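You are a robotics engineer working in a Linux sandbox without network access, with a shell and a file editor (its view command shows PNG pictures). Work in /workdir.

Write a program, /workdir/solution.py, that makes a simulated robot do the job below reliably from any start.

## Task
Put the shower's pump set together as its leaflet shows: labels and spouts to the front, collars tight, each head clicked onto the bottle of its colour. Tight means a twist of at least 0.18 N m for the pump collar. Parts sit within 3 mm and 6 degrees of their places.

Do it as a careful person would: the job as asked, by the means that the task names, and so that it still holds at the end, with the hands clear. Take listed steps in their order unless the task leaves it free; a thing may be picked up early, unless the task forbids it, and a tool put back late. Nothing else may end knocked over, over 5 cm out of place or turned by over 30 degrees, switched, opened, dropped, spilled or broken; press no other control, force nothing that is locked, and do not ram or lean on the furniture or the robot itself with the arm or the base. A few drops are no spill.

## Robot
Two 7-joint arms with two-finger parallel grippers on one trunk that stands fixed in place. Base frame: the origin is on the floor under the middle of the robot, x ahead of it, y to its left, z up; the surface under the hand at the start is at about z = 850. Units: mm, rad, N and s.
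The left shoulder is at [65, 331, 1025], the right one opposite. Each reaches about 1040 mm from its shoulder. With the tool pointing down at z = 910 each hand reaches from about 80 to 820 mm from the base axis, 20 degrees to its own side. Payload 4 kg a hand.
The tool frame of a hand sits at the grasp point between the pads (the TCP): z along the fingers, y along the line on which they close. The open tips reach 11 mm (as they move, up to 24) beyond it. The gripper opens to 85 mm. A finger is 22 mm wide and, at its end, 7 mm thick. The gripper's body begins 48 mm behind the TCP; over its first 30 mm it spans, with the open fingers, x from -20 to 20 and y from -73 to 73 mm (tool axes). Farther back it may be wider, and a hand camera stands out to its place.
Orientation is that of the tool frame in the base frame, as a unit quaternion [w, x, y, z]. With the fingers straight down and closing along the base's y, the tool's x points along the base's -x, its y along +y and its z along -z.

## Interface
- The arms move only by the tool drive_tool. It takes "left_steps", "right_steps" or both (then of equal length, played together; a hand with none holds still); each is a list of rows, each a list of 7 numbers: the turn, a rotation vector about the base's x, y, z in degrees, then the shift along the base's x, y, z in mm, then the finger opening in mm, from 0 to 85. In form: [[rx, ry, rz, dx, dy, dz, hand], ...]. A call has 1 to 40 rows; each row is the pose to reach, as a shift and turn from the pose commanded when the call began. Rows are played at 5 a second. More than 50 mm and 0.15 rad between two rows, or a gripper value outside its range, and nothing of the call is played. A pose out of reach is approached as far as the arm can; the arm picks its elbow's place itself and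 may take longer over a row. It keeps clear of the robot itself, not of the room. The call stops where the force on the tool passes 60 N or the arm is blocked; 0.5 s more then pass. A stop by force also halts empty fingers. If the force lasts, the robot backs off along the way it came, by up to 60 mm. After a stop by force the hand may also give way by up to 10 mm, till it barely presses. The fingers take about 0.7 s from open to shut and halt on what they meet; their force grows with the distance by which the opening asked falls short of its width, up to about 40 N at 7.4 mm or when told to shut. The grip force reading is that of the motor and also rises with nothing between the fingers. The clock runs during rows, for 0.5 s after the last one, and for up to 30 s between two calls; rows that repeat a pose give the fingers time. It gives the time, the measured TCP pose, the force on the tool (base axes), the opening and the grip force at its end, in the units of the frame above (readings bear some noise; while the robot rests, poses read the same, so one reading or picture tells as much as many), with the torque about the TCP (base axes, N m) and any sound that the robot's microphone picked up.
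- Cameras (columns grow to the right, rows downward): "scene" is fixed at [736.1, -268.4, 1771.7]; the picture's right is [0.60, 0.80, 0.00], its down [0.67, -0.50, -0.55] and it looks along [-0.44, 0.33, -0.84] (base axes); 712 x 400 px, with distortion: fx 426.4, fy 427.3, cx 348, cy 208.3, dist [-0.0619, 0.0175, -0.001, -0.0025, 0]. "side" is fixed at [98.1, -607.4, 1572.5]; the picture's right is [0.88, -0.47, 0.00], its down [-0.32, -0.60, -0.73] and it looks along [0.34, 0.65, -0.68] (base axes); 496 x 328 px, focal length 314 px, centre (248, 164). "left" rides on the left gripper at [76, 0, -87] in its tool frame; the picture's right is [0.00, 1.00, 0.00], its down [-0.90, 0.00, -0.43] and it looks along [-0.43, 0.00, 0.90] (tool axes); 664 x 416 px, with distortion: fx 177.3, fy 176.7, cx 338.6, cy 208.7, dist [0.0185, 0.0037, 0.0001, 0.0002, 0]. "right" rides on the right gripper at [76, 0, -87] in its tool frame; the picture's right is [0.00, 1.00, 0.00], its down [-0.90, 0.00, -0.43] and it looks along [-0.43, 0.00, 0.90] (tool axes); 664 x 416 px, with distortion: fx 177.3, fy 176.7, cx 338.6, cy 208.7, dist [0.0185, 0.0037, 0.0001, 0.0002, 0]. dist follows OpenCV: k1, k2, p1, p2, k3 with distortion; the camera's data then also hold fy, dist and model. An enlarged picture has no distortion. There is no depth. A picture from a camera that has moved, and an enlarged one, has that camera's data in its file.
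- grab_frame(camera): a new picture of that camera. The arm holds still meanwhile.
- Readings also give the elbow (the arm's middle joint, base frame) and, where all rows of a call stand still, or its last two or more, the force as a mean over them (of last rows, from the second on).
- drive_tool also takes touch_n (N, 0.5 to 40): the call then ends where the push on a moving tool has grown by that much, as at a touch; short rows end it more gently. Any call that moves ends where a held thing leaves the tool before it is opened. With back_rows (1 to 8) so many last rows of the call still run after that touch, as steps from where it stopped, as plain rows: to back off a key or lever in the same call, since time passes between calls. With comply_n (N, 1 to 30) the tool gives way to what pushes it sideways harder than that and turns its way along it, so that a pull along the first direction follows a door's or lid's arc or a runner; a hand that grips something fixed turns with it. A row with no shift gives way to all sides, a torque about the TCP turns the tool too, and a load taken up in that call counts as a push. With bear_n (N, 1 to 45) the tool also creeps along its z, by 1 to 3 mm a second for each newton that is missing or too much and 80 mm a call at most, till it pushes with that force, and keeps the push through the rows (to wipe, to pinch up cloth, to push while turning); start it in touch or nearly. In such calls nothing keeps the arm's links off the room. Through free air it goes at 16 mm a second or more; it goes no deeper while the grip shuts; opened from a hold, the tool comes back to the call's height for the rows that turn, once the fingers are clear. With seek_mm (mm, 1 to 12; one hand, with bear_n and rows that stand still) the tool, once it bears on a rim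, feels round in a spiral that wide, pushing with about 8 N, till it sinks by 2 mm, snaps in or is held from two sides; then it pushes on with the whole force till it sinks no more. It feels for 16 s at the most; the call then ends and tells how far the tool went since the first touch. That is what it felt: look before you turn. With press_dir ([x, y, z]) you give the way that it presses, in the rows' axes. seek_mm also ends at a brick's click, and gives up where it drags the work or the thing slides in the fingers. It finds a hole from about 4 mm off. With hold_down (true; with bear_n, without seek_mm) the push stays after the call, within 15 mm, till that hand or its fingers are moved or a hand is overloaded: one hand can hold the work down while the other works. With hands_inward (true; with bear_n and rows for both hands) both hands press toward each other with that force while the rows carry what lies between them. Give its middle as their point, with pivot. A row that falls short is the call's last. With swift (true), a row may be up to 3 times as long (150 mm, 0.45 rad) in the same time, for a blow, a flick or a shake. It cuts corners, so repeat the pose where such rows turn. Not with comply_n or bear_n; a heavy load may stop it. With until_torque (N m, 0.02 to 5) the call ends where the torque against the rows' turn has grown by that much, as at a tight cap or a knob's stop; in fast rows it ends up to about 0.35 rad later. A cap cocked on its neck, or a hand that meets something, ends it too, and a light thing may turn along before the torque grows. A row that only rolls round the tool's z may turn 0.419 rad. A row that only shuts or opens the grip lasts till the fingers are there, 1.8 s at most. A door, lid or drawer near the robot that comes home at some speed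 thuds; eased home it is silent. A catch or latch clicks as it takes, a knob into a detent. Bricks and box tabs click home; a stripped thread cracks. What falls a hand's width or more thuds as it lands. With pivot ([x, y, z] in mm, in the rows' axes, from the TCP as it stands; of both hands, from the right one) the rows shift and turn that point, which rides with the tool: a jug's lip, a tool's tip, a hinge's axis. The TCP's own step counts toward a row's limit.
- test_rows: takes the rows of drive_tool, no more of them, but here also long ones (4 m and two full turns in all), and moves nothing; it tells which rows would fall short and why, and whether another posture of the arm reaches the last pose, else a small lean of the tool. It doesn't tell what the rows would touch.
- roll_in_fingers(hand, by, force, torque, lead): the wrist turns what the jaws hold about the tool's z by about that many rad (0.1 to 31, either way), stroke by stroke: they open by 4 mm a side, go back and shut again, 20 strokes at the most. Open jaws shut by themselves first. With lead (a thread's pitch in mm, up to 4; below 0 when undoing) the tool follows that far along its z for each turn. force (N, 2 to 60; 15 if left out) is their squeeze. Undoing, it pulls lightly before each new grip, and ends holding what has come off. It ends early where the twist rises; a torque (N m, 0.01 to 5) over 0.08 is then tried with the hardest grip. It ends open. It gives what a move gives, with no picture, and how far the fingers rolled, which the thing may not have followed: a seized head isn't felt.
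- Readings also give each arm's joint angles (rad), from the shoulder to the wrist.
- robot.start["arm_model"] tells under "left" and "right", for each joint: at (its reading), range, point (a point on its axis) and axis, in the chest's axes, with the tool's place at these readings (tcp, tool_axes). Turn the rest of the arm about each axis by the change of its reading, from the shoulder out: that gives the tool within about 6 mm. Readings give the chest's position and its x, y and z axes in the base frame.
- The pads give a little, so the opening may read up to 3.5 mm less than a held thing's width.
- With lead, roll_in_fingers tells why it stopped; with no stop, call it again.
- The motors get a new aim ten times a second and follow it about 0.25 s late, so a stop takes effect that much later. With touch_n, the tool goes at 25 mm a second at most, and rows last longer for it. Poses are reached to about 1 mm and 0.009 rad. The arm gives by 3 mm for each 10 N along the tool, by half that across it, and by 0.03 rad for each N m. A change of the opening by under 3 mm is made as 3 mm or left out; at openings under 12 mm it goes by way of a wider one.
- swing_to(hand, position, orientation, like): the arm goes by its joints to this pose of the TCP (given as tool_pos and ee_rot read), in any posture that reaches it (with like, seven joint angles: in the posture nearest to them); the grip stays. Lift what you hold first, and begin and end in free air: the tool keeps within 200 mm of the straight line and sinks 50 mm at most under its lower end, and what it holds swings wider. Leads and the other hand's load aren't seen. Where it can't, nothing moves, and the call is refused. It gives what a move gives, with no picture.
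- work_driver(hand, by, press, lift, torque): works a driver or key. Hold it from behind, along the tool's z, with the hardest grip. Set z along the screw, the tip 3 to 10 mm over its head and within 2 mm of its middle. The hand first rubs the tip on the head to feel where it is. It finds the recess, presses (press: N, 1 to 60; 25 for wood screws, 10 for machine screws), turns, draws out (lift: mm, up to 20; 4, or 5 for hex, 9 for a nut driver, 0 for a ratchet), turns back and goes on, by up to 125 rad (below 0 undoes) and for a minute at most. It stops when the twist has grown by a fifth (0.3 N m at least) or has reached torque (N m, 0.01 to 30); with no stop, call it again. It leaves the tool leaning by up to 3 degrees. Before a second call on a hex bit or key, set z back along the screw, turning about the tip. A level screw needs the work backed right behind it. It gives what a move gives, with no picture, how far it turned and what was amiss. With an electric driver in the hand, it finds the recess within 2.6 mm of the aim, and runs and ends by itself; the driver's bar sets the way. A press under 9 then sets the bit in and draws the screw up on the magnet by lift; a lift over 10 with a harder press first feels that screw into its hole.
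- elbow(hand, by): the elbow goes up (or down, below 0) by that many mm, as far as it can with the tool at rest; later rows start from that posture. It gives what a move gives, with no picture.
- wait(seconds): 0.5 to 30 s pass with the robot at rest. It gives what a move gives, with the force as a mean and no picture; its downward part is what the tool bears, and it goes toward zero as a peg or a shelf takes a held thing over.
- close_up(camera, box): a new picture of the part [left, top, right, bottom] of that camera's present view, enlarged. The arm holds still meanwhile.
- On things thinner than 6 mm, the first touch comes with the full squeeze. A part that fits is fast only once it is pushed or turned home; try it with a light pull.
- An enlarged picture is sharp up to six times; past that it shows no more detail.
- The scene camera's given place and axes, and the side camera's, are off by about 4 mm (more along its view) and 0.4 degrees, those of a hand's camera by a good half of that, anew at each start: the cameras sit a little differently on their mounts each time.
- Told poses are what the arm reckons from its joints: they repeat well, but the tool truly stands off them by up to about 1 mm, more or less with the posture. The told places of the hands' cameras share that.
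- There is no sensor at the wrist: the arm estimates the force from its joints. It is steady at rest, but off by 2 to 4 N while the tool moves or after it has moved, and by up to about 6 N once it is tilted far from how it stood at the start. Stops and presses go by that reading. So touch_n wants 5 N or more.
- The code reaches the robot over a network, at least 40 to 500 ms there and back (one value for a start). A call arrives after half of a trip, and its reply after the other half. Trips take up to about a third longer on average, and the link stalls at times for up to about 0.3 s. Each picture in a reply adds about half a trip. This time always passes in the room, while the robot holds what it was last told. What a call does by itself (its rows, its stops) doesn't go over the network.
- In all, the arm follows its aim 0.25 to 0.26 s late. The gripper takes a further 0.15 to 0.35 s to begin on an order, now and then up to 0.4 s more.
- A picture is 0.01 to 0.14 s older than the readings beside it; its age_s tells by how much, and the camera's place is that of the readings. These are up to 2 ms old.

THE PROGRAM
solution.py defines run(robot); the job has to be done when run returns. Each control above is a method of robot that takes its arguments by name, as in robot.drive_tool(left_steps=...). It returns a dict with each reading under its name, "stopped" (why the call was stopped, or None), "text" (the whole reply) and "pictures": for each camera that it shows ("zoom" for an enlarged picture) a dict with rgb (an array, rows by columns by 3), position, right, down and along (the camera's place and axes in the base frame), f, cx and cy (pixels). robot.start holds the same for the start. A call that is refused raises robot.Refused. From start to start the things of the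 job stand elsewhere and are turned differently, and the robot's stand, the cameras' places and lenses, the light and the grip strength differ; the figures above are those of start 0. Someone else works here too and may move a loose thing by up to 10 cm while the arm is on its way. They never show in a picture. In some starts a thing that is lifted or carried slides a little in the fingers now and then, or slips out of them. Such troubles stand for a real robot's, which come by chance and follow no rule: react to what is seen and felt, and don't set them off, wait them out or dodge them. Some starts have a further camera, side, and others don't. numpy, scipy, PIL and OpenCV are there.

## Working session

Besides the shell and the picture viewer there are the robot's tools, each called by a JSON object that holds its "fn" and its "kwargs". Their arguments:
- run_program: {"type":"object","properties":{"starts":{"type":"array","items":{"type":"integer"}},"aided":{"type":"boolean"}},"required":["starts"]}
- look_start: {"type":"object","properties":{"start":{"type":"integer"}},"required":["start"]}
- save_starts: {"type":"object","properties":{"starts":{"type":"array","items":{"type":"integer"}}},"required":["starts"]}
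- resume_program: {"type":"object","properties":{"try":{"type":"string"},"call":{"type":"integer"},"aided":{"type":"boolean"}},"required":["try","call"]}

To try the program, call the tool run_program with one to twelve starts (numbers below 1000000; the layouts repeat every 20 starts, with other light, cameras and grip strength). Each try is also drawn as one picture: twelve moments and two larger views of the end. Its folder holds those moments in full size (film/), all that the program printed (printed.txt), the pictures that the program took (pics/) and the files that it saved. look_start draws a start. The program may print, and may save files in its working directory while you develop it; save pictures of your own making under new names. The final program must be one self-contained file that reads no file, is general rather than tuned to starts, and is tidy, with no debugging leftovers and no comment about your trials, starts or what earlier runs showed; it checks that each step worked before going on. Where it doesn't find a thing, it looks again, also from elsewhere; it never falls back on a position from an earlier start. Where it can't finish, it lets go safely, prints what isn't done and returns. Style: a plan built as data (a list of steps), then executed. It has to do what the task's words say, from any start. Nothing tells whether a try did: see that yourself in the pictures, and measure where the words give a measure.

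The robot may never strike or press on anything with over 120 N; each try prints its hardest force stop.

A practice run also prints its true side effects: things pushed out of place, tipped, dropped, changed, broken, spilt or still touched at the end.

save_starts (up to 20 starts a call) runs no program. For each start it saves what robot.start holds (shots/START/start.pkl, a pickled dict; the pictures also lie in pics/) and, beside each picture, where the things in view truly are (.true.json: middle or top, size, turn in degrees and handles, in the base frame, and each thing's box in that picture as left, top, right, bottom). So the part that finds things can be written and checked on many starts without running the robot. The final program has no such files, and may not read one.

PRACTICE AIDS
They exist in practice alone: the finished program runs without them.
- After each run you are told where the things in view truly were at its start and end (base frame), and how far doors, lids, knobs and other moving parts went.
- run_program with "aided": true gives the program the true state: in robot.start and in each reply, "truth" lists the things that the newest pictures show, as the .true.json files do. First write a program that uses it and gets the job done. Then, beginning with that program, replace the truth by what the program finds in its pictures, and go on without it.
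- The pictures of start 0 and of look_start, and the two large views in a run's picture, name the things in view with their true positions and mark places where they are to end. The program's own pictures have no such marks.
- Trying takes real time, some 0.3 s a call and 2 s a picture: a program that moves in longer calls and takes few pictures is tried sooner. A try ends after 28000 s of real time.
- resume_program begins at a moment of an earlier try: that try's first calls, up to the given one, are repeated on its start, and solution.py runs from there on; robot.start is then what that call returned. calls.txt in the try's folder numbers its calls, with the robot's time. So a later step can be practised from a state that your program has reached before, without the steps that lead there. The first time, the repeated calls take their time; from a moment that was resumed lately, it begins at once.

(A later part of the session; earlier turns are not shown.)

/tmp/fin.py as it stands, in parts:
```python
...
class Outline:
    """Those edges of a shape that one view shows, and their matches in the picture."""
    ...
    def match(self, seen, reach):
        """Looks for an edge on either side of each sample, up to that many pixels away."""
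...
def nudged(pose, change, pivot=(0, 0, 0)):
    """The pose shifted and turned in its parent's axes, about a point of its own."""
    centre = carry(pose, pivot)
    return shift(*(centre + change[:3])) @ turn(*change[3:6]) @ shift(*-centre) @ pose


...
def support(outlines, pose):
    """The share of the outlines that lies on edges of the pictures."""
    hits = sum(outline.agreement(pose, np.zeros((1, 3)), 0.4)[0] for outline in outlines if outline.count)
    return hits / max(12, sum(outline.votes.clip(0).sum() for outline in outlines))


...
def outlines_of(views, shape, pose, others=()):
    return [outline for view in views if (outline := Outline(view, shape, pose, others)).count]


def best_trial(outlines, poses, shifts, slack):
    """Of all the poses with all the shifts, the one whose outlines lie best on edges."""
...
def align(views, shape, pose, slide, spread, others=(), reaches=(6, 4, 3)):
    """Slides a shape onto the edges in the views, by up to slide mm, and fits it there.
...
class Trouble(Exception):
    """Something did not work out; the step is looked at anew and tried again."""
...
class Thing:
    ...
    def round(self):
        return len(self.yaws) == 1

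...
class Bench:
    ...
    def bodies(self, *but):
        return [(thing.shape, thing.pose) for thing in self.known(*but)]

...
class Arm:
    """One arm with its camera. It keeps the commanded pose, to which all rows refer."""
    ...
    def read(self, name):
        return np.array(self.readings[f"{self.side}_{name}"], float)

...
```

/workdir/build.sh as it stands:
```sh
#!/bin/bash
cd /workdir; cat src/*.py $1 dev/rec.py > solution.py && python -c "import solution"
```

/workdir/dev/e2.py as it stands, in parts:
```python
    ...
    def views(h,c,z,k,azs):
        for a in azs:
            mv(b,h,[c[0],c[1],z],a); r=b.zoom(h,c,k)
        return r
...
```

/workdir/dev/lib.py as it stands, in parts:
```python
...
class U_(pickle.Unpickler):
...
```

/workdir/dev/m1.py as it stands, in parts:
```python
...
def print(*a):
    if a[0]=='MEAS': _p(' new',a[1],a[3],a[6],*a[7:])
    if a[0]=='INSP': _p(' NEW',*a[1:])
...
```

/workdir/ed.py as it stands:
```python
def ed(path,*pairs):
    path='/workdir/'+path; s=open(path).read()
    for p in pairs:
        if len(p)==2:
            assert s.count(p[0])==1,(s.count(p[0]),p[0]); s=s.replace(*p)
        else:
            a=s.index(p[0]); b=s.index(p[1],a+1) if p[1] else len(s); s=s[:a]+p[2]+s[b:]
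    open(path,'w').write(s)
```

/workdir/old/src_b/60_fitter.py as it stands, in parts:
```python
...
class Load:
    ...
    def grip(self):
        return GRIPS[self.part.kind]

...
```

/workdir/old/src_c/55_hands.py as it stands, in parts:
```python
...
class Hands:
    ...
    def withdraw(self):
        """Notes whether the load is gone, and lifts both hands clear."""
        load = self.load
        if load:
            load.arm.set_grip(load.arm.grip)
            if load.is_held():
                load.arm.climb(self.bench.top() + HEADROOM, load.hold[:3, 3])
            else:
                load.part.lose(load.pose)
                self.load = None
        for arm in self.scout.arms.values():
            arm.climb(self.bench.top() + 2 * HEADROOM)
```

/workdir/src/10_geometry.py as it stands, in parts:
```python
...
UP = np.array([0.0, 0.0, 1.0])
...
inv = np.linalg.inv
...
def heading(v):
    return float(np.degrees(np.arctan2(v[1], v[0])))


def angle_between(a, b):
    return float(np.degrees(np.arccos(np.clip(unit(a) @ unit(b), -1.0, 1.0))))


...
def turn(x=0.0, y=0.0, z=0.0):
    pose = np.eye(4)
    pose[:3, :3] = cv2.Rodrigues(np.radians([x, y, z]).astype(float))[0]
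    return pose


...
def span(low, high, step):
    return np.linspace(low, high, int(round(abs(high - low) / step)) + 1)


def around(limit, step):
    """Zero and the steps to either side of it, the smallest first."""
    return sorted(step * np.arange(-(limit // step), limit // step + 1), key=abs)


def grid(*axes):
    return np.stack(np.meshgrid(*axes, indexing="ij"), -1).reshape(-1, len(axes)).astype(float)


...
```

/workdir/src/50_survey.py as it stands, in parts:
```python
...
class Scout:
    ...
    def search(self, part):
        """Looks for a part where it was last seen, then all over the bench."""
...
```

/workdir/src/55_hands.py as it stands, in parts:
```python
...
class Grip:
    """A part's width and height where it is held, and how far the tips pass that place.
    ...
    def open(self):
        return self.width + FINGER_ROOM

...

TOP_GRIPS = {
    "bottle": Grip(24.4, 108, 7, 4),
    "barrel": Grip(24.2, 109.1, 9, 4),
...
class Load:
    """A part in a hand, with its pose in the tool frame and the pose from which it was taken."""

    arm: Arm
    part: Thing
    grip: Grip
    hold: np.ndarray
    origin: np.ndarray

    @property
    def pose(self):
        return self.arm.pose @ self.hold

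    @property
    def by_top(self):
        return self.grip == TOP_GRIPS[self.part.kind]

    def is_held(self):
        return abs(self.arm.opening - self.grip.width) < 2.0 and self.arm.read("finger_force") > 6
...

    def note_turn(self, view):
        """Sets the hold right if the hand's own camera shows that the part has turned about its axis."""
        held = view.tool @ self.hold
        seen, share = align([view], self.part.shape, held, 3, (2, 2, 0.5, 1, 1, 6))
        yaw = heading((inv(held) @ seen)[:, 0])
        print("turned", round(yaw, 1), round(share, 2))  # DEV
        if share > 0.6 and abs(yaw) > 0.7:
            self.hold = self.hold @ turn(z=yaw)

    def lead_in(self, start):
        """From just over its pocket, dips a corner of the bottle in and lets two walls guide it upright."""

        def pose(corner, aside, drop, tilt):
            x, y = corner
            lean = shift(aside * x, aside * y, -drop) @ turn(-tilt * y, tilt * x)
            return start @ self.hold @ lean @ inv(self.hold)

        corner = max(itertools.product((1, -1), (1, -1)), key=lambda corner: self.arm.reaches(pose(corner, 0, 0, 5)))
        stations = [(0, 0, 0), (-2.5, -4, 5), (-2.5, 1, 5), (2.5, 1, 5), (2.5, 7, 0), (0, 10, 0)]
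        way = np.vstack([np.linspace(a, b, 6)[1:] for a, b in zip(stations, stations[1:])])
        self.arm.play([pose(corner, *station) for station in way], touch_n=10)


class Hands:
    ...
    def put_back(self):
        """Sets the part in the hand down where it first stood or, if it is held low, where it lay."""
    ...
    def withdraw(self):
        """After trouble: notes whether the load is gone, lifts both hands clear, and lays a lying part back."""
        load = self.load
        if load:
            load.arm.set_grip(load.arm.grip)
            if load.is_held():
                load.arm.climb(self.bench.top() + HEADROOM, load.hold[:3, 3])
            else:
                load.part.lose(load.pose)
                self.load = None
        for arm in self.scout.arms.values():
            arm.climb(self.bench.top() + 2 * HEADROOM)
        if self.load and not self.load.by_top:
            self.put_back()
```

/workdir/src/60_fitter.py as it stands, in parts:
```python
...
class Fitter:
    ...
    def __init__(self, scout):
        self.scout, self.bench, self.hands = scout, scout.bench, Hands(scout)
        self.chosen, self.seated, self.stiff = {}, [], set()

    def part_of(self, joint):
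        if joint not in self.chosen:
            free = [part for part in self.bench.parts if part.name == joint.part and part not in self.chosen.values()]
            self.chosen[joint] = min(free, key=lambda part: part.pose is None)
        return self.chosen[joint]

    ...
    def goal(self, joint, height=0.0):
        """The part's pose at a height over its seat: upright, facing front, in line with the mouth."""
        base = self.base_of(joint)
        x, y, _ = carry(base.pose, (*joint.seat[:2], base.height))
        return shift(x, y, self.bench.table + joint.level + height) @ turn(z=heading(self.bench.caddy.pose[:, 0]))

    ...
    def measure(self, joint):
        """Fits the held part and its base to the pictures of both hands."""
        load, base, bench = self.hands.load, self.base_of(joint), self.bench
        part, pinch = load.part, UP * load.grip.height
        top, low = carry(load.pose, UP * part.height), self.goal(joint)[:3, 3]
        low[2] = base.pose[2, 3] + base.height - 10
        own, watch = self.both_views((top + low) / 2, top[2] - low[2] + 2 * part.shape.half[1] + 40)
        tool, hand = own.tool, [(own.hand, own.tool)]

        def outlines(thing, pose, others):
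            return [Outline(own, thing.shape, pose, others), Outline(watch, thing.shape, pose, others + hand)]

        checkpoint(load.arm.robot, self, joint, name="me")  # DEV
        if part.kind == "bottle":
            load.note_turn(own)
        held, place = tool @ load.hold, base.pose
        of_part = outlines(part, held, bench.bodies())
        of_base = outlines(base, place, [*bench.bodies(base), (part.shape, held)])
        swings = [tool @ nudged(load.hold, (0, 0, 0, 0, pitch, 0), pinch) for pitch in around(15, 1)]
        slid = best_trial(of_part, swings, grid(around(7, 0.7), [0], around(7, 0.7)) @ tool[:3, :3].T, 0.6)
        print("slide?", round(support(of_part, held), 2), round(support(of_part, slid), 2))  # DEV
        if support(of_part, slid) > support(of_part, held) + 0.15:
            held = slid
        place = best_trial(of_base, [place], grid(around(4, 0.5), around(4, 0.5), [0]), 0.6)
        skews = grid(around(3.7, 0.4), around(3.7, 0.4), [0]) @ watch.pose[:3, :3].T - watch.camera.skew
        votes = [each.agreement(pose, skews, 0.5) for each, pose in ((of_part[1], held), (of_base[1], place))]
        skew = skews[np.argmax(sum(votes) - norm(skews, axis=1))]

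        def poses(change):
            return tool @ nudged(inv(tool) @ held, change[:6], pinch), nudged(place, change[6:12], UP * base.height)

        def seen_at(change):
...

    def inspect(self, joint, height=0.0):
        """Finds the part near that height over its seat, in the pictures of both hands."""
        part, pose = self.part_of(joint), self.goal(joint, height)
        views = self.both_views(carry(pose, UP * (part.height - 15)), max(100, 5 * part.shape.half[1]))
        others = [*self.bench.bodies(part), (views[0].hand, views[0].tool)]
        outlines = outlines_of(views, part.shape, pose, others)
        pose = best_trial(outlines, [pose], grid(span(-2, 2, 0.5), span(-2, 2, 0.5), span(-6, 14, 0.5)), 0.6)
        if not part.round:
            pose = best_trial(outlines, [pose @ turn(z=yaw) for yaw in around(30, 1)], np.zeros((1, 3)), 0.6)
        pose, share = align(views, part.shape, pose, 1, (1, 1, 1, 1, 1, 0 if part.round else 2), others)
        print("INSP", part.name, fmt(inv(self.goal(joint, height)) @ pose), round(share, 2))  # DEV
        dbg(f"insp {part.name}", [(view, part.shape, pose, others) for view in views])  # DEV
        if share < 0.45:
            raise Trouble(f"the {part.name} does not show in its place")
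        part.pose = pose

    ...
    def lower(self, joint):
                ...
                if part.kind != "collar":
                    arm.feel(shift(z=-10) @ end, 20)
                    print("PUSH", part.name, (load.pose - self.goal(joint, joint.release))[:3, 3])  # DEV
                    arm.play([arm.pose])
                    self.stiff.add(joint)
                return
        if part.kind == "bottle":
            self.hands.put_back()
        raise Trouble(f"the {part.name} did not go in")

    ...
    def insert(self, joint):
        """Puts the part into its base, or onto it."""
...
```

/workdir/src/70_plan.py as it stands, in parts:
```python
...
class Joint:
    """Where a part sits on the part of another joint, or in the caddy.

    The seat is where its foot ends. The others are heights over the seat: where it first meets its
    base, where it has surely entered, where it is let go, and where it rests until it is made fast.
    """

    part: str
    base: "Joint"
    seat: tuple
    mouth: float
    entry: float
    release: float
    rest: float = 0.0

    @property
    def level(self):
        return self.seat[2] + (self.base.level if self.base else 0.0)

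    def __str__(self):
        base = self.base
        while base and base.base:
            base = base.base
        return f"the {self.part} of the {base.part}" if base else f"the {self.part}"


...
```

View /workdir/v/a.png

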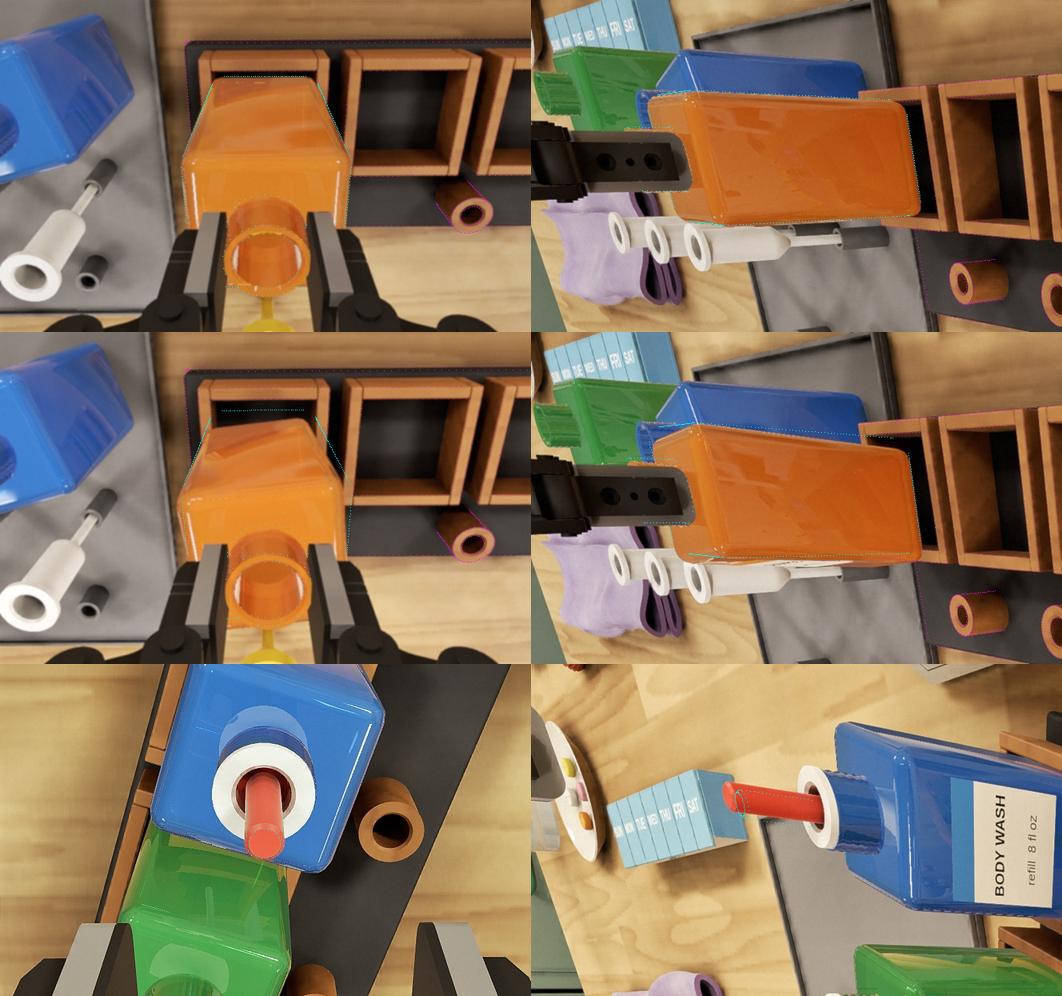

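```bash
cd /workdir; python - <<'EOF'
import glob,re,collections,numpy as np
D=collections.defaultdict(list)
for f in sorted(glob.glob('runs/03[3458]*/out.txt')):
    L=open(f).read().split('\n')
    for i,l in enumerate(L):
        if l.startswith('grasp'): g=float(l.split('yaw')[-1])
        if re.match(r'PICK \w+ bottle',l):
            m=re.search(r'op ([\d.]+) ([\d.]+)',L[i+3]); D[round(g)%30].append(float(m[1]))
for k,v in D.items(): print(k,len(v),np.mean(v).round(2),np.std(v).round(2))
EOF
cat > /tmp/e.py <<'EOF'
import sys; sys.path.insert(0,'/workdir')
from ed import ed
ed('src/55_hands.py',
('''TOP_GRIPS = {
    "bottle": Grip(24.4, 108, 7, 4),''','''NECK_FLATS = tuple(range(15, 360, 30))
TOP_GRIPS = {
    "bottle": Grip(24.2, 108, 7, 4.5, NECK_FLATS),'''),
('''    origin: np.ndarray

''','''    origin: np.ndarray
    setbacks: int = 0

'''),
('    def note_turn(','    def lead_in(','''    def note_turn(self, view):
        """Sets the hold right if the hand's own camera shows that the part has turned about its axis."""
        shape, pinch = self.part.shape, UP * self.grip.height
        swings = [view.tool @ nudged(self.hold, (0, 0, 0, 0, pitch, 0), pinch) for pitch in around(15, 1.5)]
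        trials = [swing @ turn(z=yaw) for swing in swings for yaw in around(20, 2)]
        seen = best_trial([Outline(view, shape, trials[0])], trials, np.zeros((1, 3)), 1.0)
        seen, share = align([view], shape, seen, 3, (2, 2, 0.5, 1, 1, 2))
        yaw = heading((inv(trials[0]) @ seen)[:, 0])
        print("turned", round(yaw, 1), round(share, 2))  # DEV
        if share > 0.6 and abs(yaw) > 0.7:
            swing = min(swings, key=lambda swing: angle_between(swing[:3, 2], seen[:3, 2]))
            self.hold = inv(view.tool) @ swing @ turn(z=yaw)

'''),
('''lifts both hands clear, and lays a lying part back."""
        load = self.load
        if load:
''','''and lifts both hands clear.

        A part that is held low, or has given trouble before, is put back to be taken anew.
        """
        load = self.load
        if load:
            load.setbacks += 1
'''),
("if self.load and not self.load.by_top:","if self.load and (load.setbacks > 1 or not load.by_top):"))
ed('src/60_fitter.py',
('''        if part.kind == "bottle":
            self.hands.put_back()
        raise Trouble(f"the {part.name} did not go in")''','''        raise Trouble(f"the {part.name} did not go in")'''),
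('''{}, [], set()
''','''{}, [], set()
        self.watcher = None
'''),
('''        tool, hand = own.tool, [(own.hand, own.tool)]
''','''        tool, hand, self.watcher = own.tool, [(own.hand, own.tool)], watch.camera
'''),
('''    def inspect(self, joint, height=0.0):''','''    def match_views(self, thing, own, watch):
        """Shifts the watching view until it shows the thing where the working hand's view does."""
        others = [*self.bench.bodies(thing), (own.hand, own.tool)]
        place, share = align([own], thing.shape, thing.pose, 4, (2, 2, 0, 0.3, 0.3, 1), others)
        skews = grid(around(5, 0.4), around(5, 0.4), [0]) @ watch.pose[:3, :3].T
        outlines = outlines_of([watch], thing.shape, place, others)
        seen = best_trial(outlines, [place], skews, 0.5)
        print("MATCH", (place - thing.pose)[:3, 3], (seen - place)[:3, 3], round(share, 2), round(support(outlines, seen), 2))  # DEV
        if min(share, support(outlines, seen)) > 0.45:
            watch.tool = place @ inv(seen) @ watch.tool

    def inspect(self, joint, height=0.0):'''),
('''        others = [*self.bench.bodies(part), (views[0].hand, views[0].tool)]
''','''        swapped = views[1].camera is not self.watcher
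        if swapped:
            self.match_views(self.part_of(joint.root) if joint.base else self.bench.caddy, *views)
        others = [*self.bench.bodies(part), (views[0].hand, views[0].tool)]
'''),
('''        outlines = outlines_of(views, part.shape, pose, others)
        pose = best_trial(outlines, [pose], grid(span(-2, 2, 0.5), span(-2, 2, 0.5), span(-6, 14, 0.5)), 0.6)
''','''        outlines, aside = outlines_of(views, part.shape, pose, others), around(4 if swapped else 2, 0.5)
        pose = best_trial(outlines, [pose], grid(aside, aside, span(-6, 14, 0.5)), 0.6)
'''))
ed('src/70_plan.py',
('''    def __str__(self):
        base = self.base
        while base and base.base:
            base = base.base
        return f"the {self.part} of the {base.part}" if base else f"the {self.part}"
''','''    @property
    def root(self):
        return self.base.root if self.base else self

    def __str__(self):
        return f"the {self.part} of the {self.root.part}" if self.base else f"the {self.part}"
'''))
EOF
python /tmp/e.py; cat > dev/m2.py <<'EOF'
# replays those inspections in which the hands had swapped roles (ALL=1: every one, as if swapped)
from lib import *
import re,copy,lib
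_p=print
def pr(*a):
    if a[0] in('INSP','MATCH'): _p('   NEW',*a[1:])
    if a[0] in('turned','MEAS') and os.getenv('MEAS'): _p('   ',*a)
lib.checkpoint=lib.dbg=lib.dbg2=lambda *a,**k:None; lib.print=pr
for run in sorted(sum((glob.glob(f'/workdir/runs/{a}*') for a in sys.argv[1:]),[])):
    ev=[];n=0
    for l in open(run+'/out.txt'):
        m=re.match(r'   # (\d+) \w+ (\w)',l)
        if m: n,h=int(m[1]),m[2]
        elif l.startswith('MEAS'): me,mh=n,h
        elif l.startswith('INSP') and (h!=mh or os.getenv('ALL')): ev.append((me,n,l.strip(),step))
        elif l.startswith('STEP'): step=l.split()[1]
    if os.getenv('MEAS'): ev=[(int(k),0,0,0) for k in os.getenv('MEAS').split(',')]
    if not ev: continue
    log=pickle.load(open(run+'/log.pkl','rb')); V={v.call:v for v in load(run)[0]}
    def setup(f,n):
        R={}
        for e in log[:n+1]: R.update(e[2])
        for h,a in f.scout.arms.items(): a.readings=R; a.aim=a.pose
        def look(a,p,w):
            v=copy.copy([V[k] for k in (n-1,n) if V[k].side==a.side][0]); v.camera=a.camera; return v
        Arm.look=look
    for me,n,l,step in ev:
        try:
            f,j=U_(open(f'{run}/me{me:04d}.pkl','rb')).load(); setup(f,me); f.measure(j)
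            if not n: continue
            if os.getenv('ALL'): f.watcher=None
            f.part_of(j).pose=f.goal(j); setup(f,n); _p(run[-11:],n,l[5:]); f.inspect(j,j.rest if step=='insert' else 0)
        except Trouble as t: _p('TROUBLE',t)
EOF
cd dev; (MEAS=72,81,92,104,125 python m2.py 038_start41 > m2a.txt 2>&1 &) ; python m2.py 033 034 035 038 2>&1 | sed -E 's/ +/ /g; s/lean.*\]//' | cut -c1-120 | tail -70; cut -c1-170 m2a.txt
```

```text
033_start23 416 collar [-0.03 0.11 0.51]  yaw 0.0 0.91
 NEW [-0.35 0.1 0. ] [0. 0. 0.] 0.92 0.85
 NEW collar [-0.03 0.11 0.51]  yaw 0.0 0.91
033_start23 483 green head [ 0.9 -0.6 0.42]  yaw 0.2 0.88
 NEW [ 0.46 -0.88 -0. ] [0. 0. 0.] 0.92 0.78
 NEW green head [ 0.9 -0.6 0.42]  yaw 0.2 0.88
033_start23 516 blue head [ 0.85 -0.38 0.35]  yaw -0.4 0.88
 NEW [ 0.01 -0.05 -0. ] [ 0.36 0.11 -0.13] 0.86 0.8
 NEW blue head [ 0.73 -0.43 0.35]  yaw -0.4 0.9
033_start25 456 orange head [-0.3 -0.52 1.39]  yaw -0.3 0.9
 NEW [0.1 0.09 0. ] [0.73 1.13 0.51] 0.95 0.84
 NEW orange head [-0.15 -1.05 0.49]  yaw -0.3 0.89
035_start37 335 piston [ 1.2 -1.02 -0.37]  yaw -0.0 0.79
 NEW [0.05 0.57 0. ] [ 0.72 0.52 -0.01] 0.86 0.8
 NEW piston [ 1.41 0. -0.61]  yaw -0.0 0.81
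035_start37 434 collar [0.71 0.49 0.35]  yaw -0.0 0.89
 NEW [-0.22 -0.92 0. ] [0. 0.31 0.26] 0.87 0.75
 NEW collar [0.65 0.41 0.06]  yaw -0.0 0.9
035_start37 502 green head [0.57 0.1 0.41]  yaw -0.2 0.88
 NEW [ 0.54 0.01 -0. ] [0. 0.31 0.26] 0.84 0.82
 NEW green head [0.58 0.21 0.06]  yaw -0.5 0.87
035_start37 536 blue head [0.95 0.8 1.82]  yaw -0.8 0.87
 NEW [-0.34 -0.1 -0. ] [-0.37 1.74 1.66] 0.85 0.8
 NEW blue head [ 0.97 1.54 -0.23]  yaw -1.2 0.77
035_start37 543 blue head [0.9 0.22 0.65]  yaw -0.9 0.88
 NEW [ 0.17 -0.32 -0. ] [-0.73 1.32 1.54] 0.85 0.79
 NEW blue head [ 0.96 0.98 -1.15]  yaw -1.4 0.71
038_start63 399 piston [ 1.86 0.51 -3.62]  yaw -0.0 0.47
 NEW [ 0.8 0.16 -0. ] [ 0. -0.31 -0.26] 0.85 0.79
 NEW piston [3.29 1.39 0.05]  yaw 0.0 0.85
038_start63 408 piston [ 2.66 0.11 -3.64]  yaw 0.0 0.47
 NEW [ 1.1 -0.32 0. ] [ 0.36 -0.19 -0.39] 0.89 0.76
 NEW piston [3.71 0.62 0.07]  yaw -0.0 0.84
038_start63 417 piston [ 4.4 0.84 -2.2 ]  yaw -0.0 0.62
 NEW [ 1.27 -0.37 -0. ] [ 0. -0.31 -0.26] 0.88 0.75
 NEW piston [3.81 0.88 0.04]  yaw -0.0 0.85
038_start63 513 collar [-0.59 -0.32 0.1 ]  yaw -0.0 0.9
 NEW [ 0.86 -0. -0. ] [-0. -0.31 -0.26] 0.9 0.87
 NEW collar [-0.65 -0.44 0.51]  yaw 0.0 0.91
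038_start63 582 green head [ 0.58 -0.38 0.05]  yaw -0.3 0.86
 NEW [ 0.35 0.16 -0. ] [ 0.36 -0.5 -0.65] 0.91 0.73
 NEW green head [ 0.79 -0.36 0.74]  yaw -0.1 0.89
038_start63 613 blue head [ 0.56 -0.52 -0.11]  yaw -0.1 0.88
 NEW [0.98 0.41 0. ] [-0. -0.31 -0.26] 0.91 0.83
 NEW blue head [ 0.67 -0.49 0.19]  yaw -0.2 0.88
    turned 0.3 0.83
    MEAS orange bottle hold [ 0.32 -0.12 -0.17] [-0.31 -0.03 -0.  ] base [-0.18  0.18 -0.16] off [ 1.02  0.46 -0.02] [0.82 0.87 0.82 0.87]
    turned 6.3 0.75
    MEAS orange bottle hold [ 0.39  0.09 -0.35] [ 0.91  0.37 -0.  ] base [0.11 0.1  0.07] off [ 0.93  0.13 -0.07] [0.76 0.83 0.82 0.87]
    turned 10.0 0.71
    MEAS orange bottle hold [-0.54  0.09 -1.44] [-0.29  0.79 -0.  ] base [-0.15 -0.16  0.01] off [ 1.12  0.61 -0.08] [0.75 0.83 0.83 0.87]
    turned 10.5 0.77
    MEAS orange bottle hold [ 0.24  0.17 -0.66] [-0.15 -0.67  0.  ] base [0.45 0.08 0.13] off [ 0.75  0.31 -0.09] [0.76 0.84 0.82 0.87]
    turned 21.4 0.58
    MEAS orange bottle hold [-0.23  0.22  0.59] [-0.55  1.02  0.  ] base [ 0.05 -0.02 -0.33] off [0.96 0.75 0.14] [0.37 0.31 0.86 0.87]
TROUBLE the orange bottle does not show in the handTraceback (most recent call last):
  File "<stdin>", line 8, in <module>
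TypeError: 'NoneType' object is not subscriptable
```

```bash
cd /workdir; python - <<'EOF'
import glob,re,collections,numpy as np
D=collections.defaultdict(list)
for f in sorted(glob.glob('runs/03[3458]*/out.txt')):
    L=open(f).read().split('\n')
    for i,l in enumerate(L):
        if l.startswith('grasp'): g=float(l.split('yaw')[-1])
        if re.match(r'PICK \w+ bottle',l):
            m=re.search(r'op ([\d.]+) ([\d.]+)',L[i+3])
            if m and 22<float(m[1])<27: D[round(g)%30].append(float(m[1]))
for k,v in D.items(): print(k,len(v),np.mean(v).round(2),np.std(v).round(2))
EOF
cat > /tmp/e.py <<'EOF'
import sys; sys.path.insert(0,'/workdir')
from ed import ed
ed('src/60_fitter.py',
('''        self.watcher = None
''',''),
('''tool, hand, self.watcher = own.tool, [(own.hand, own.tool)], watch.camera''','tool, hand = own.tool, [(own.hand, own.tool)]'),
('    def match_views','    def inspect(',''),
('        swapped = views','        others = [*self',''),
('around(4 if swapped else 2, 0.5)','around(4, 0.5)'))
EOF
python /tmp/e.py; cd dev; (ALL=1 timeout 560 python m2.py 038_start63 038_start49 035_start46 > m2a.txt 2>&1 &) ; ALL=1 timeout 560 python m2.py 035_start37 038_start60 035_start56 > m2b.txt 2>&1; sleep 10; cat m2a.txt m2b.txt | python -c "
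import sys,re
num=lambda s:[float(x) for x in re.findall(r'-?\d+\.?\d*',s[s.index('['):])]
L=[l.strip() for l in sys.stdin]; k=0
for a,b in zip(L,L[1:]):
    if 'TROUBLE' in b or 'Error' in b: print(a,b)
    if b.startswith('NEW'):
        k+=1
        if max(abs(x-y) for x,y in zip(num(a),num(b)))>0.6: print(a[:100],'\n    ',b[:100])
print(k)"
```

```text
0 49 24.43 0.44
15 34 24.2 0.36
038_start63 399 piston [ 1.86  0.51 -3.62] lean [-0.17  0.11] yaw -0.0 0.47 
     NEW piston [ 3.42  1.38 -0.3 ] lean [0.32 0.09] yaw 0.0 0.83
038_start63 408 piston [ 2.66  0.11 -3.64] lean [-0.28 -0.09] yaw 0.0 0.47 
     NEW piston [ 4.29  0.89 -0.33] lean [ 0.11 -0.26] yaw -0.0 0.82
038_start63 417 piston [ 4.4   0.84 -2.2 ] lean [ 0.18 -1.21] yaw -0.0 0.62 
     NEW piston [ 3.95  0.94 -0.3 ] lean [0.07 0.1 ] yaw 0.0 0.86
144
```

```bash
cd /workdir; python - <<'EOF'
import glob,re,collections,numpy as np
D=collections.defaultdict(list)
for f in sorted(glob.glob('runs/0[23][0-9]*/out.txt')):
    L=open(f).read().split('\n'); R=[];B=[];g=None
    for i,l in enumerate(L):
        if l.startswith('grasp') and 'yaw' in l:
            try: g=float(l.split('yaw')[-1])
            except: g=None
        if re.match(r'PICK (\w+ bottle|barrel)',l) and g is not None:
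            m=[re.search(r'op ([\d.]+) ([\d.]+)',x) for x in L[i+3:i+6]]; m=[(float(x[1]),float(x[2])) for x in m if x and 22<float(x[1])<27]
            if m: (B if 'barrel' in l else R).append((round(g),*np.mean(m,0)))
    if R and B:
        ref=np.median([b[1] for b in B])
        for g,o,F in R: D[g%180].append(round(o-ref,1))
for k in sorted(D): print(k,len(D[k]),np.median(D[k]),[float(x) for x in sorted(D[k])][:30])
EOF
```

```text
0 8 -0.4 [-0.5, -0.5, -0.4, -0.4, -0.4, -0.4, -0.4, -0.2]
15 7 0.8 [0.7, 0.7, 0.7, 0.8, 0.9, 1.0, 1.0]
30 7 0.0 [0.0, 0.0, 0.0, 0.0, 0.0, 0.0, 0.0]
45 4 0.4 [0.3, 0.4, 0.4, 0.4]
60 8 0.55 [0.3, 0.3, 0.4, 0.5, 0.6, 0.6, 0.8, 0.9]
75 6 0.0 [0.0, 0.0, 0.0, 0.0, 0.0, 0.0]
90 28 0.8 [0.7, 0.7, 0.7, 0.7, 0.7, 0.7, 0.7, 0.7, 0.8, 0.8, 0.8, 0.8, 0.8, 0.8, 0.8, 0.8, 0.8, 0.9, 0.9, 0.9, 0.9, 0.9, 0.9, 0.9, 0.9, 0.9, 0.9, 0.9]
105 21 0.0 [-0.7, -0.2, 0.0, 0.0, 0.0, 0.0, 0.0, 0.0, 0.0, 0.0, 0.0, 0.0, 0.0, 0.0, 0.0, 0.0, 0.0, 0.0, 0.0, 0.0, 0.0]
120 5 0.6 [0.4, 0.5, 0.6, 0.7, 0.7]
135 4 0.5 [0.5, 0.5, 0.5, 0.5]
150 6 0.0 [0.0, 0.0, 0.0, 0.0, 0.0, 0.3]
165 1 0.8 [0.8]
```

```bash
cd /workdir; sed -i 's/NECK_FLATS = tuple(range(15, 360, 30))/NECK_FLATS = tuple(range(0, 360, 36))/; s/Grip(24.2, 108, 7, 4.5, NECK_FLATS)/Grip(23.8, 108, 7, 4.3, NECK_FLATS)/' src/55_hands.py; ./build.sh; grep -n "NECK_FLATS" solution.py
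```

```text
1386:NECK_FLATS = tuple(range(0, 360, 36))
1388:    "bottle": Grip(23.8, 108, 7, 4.3, NECK_FLATS),
```

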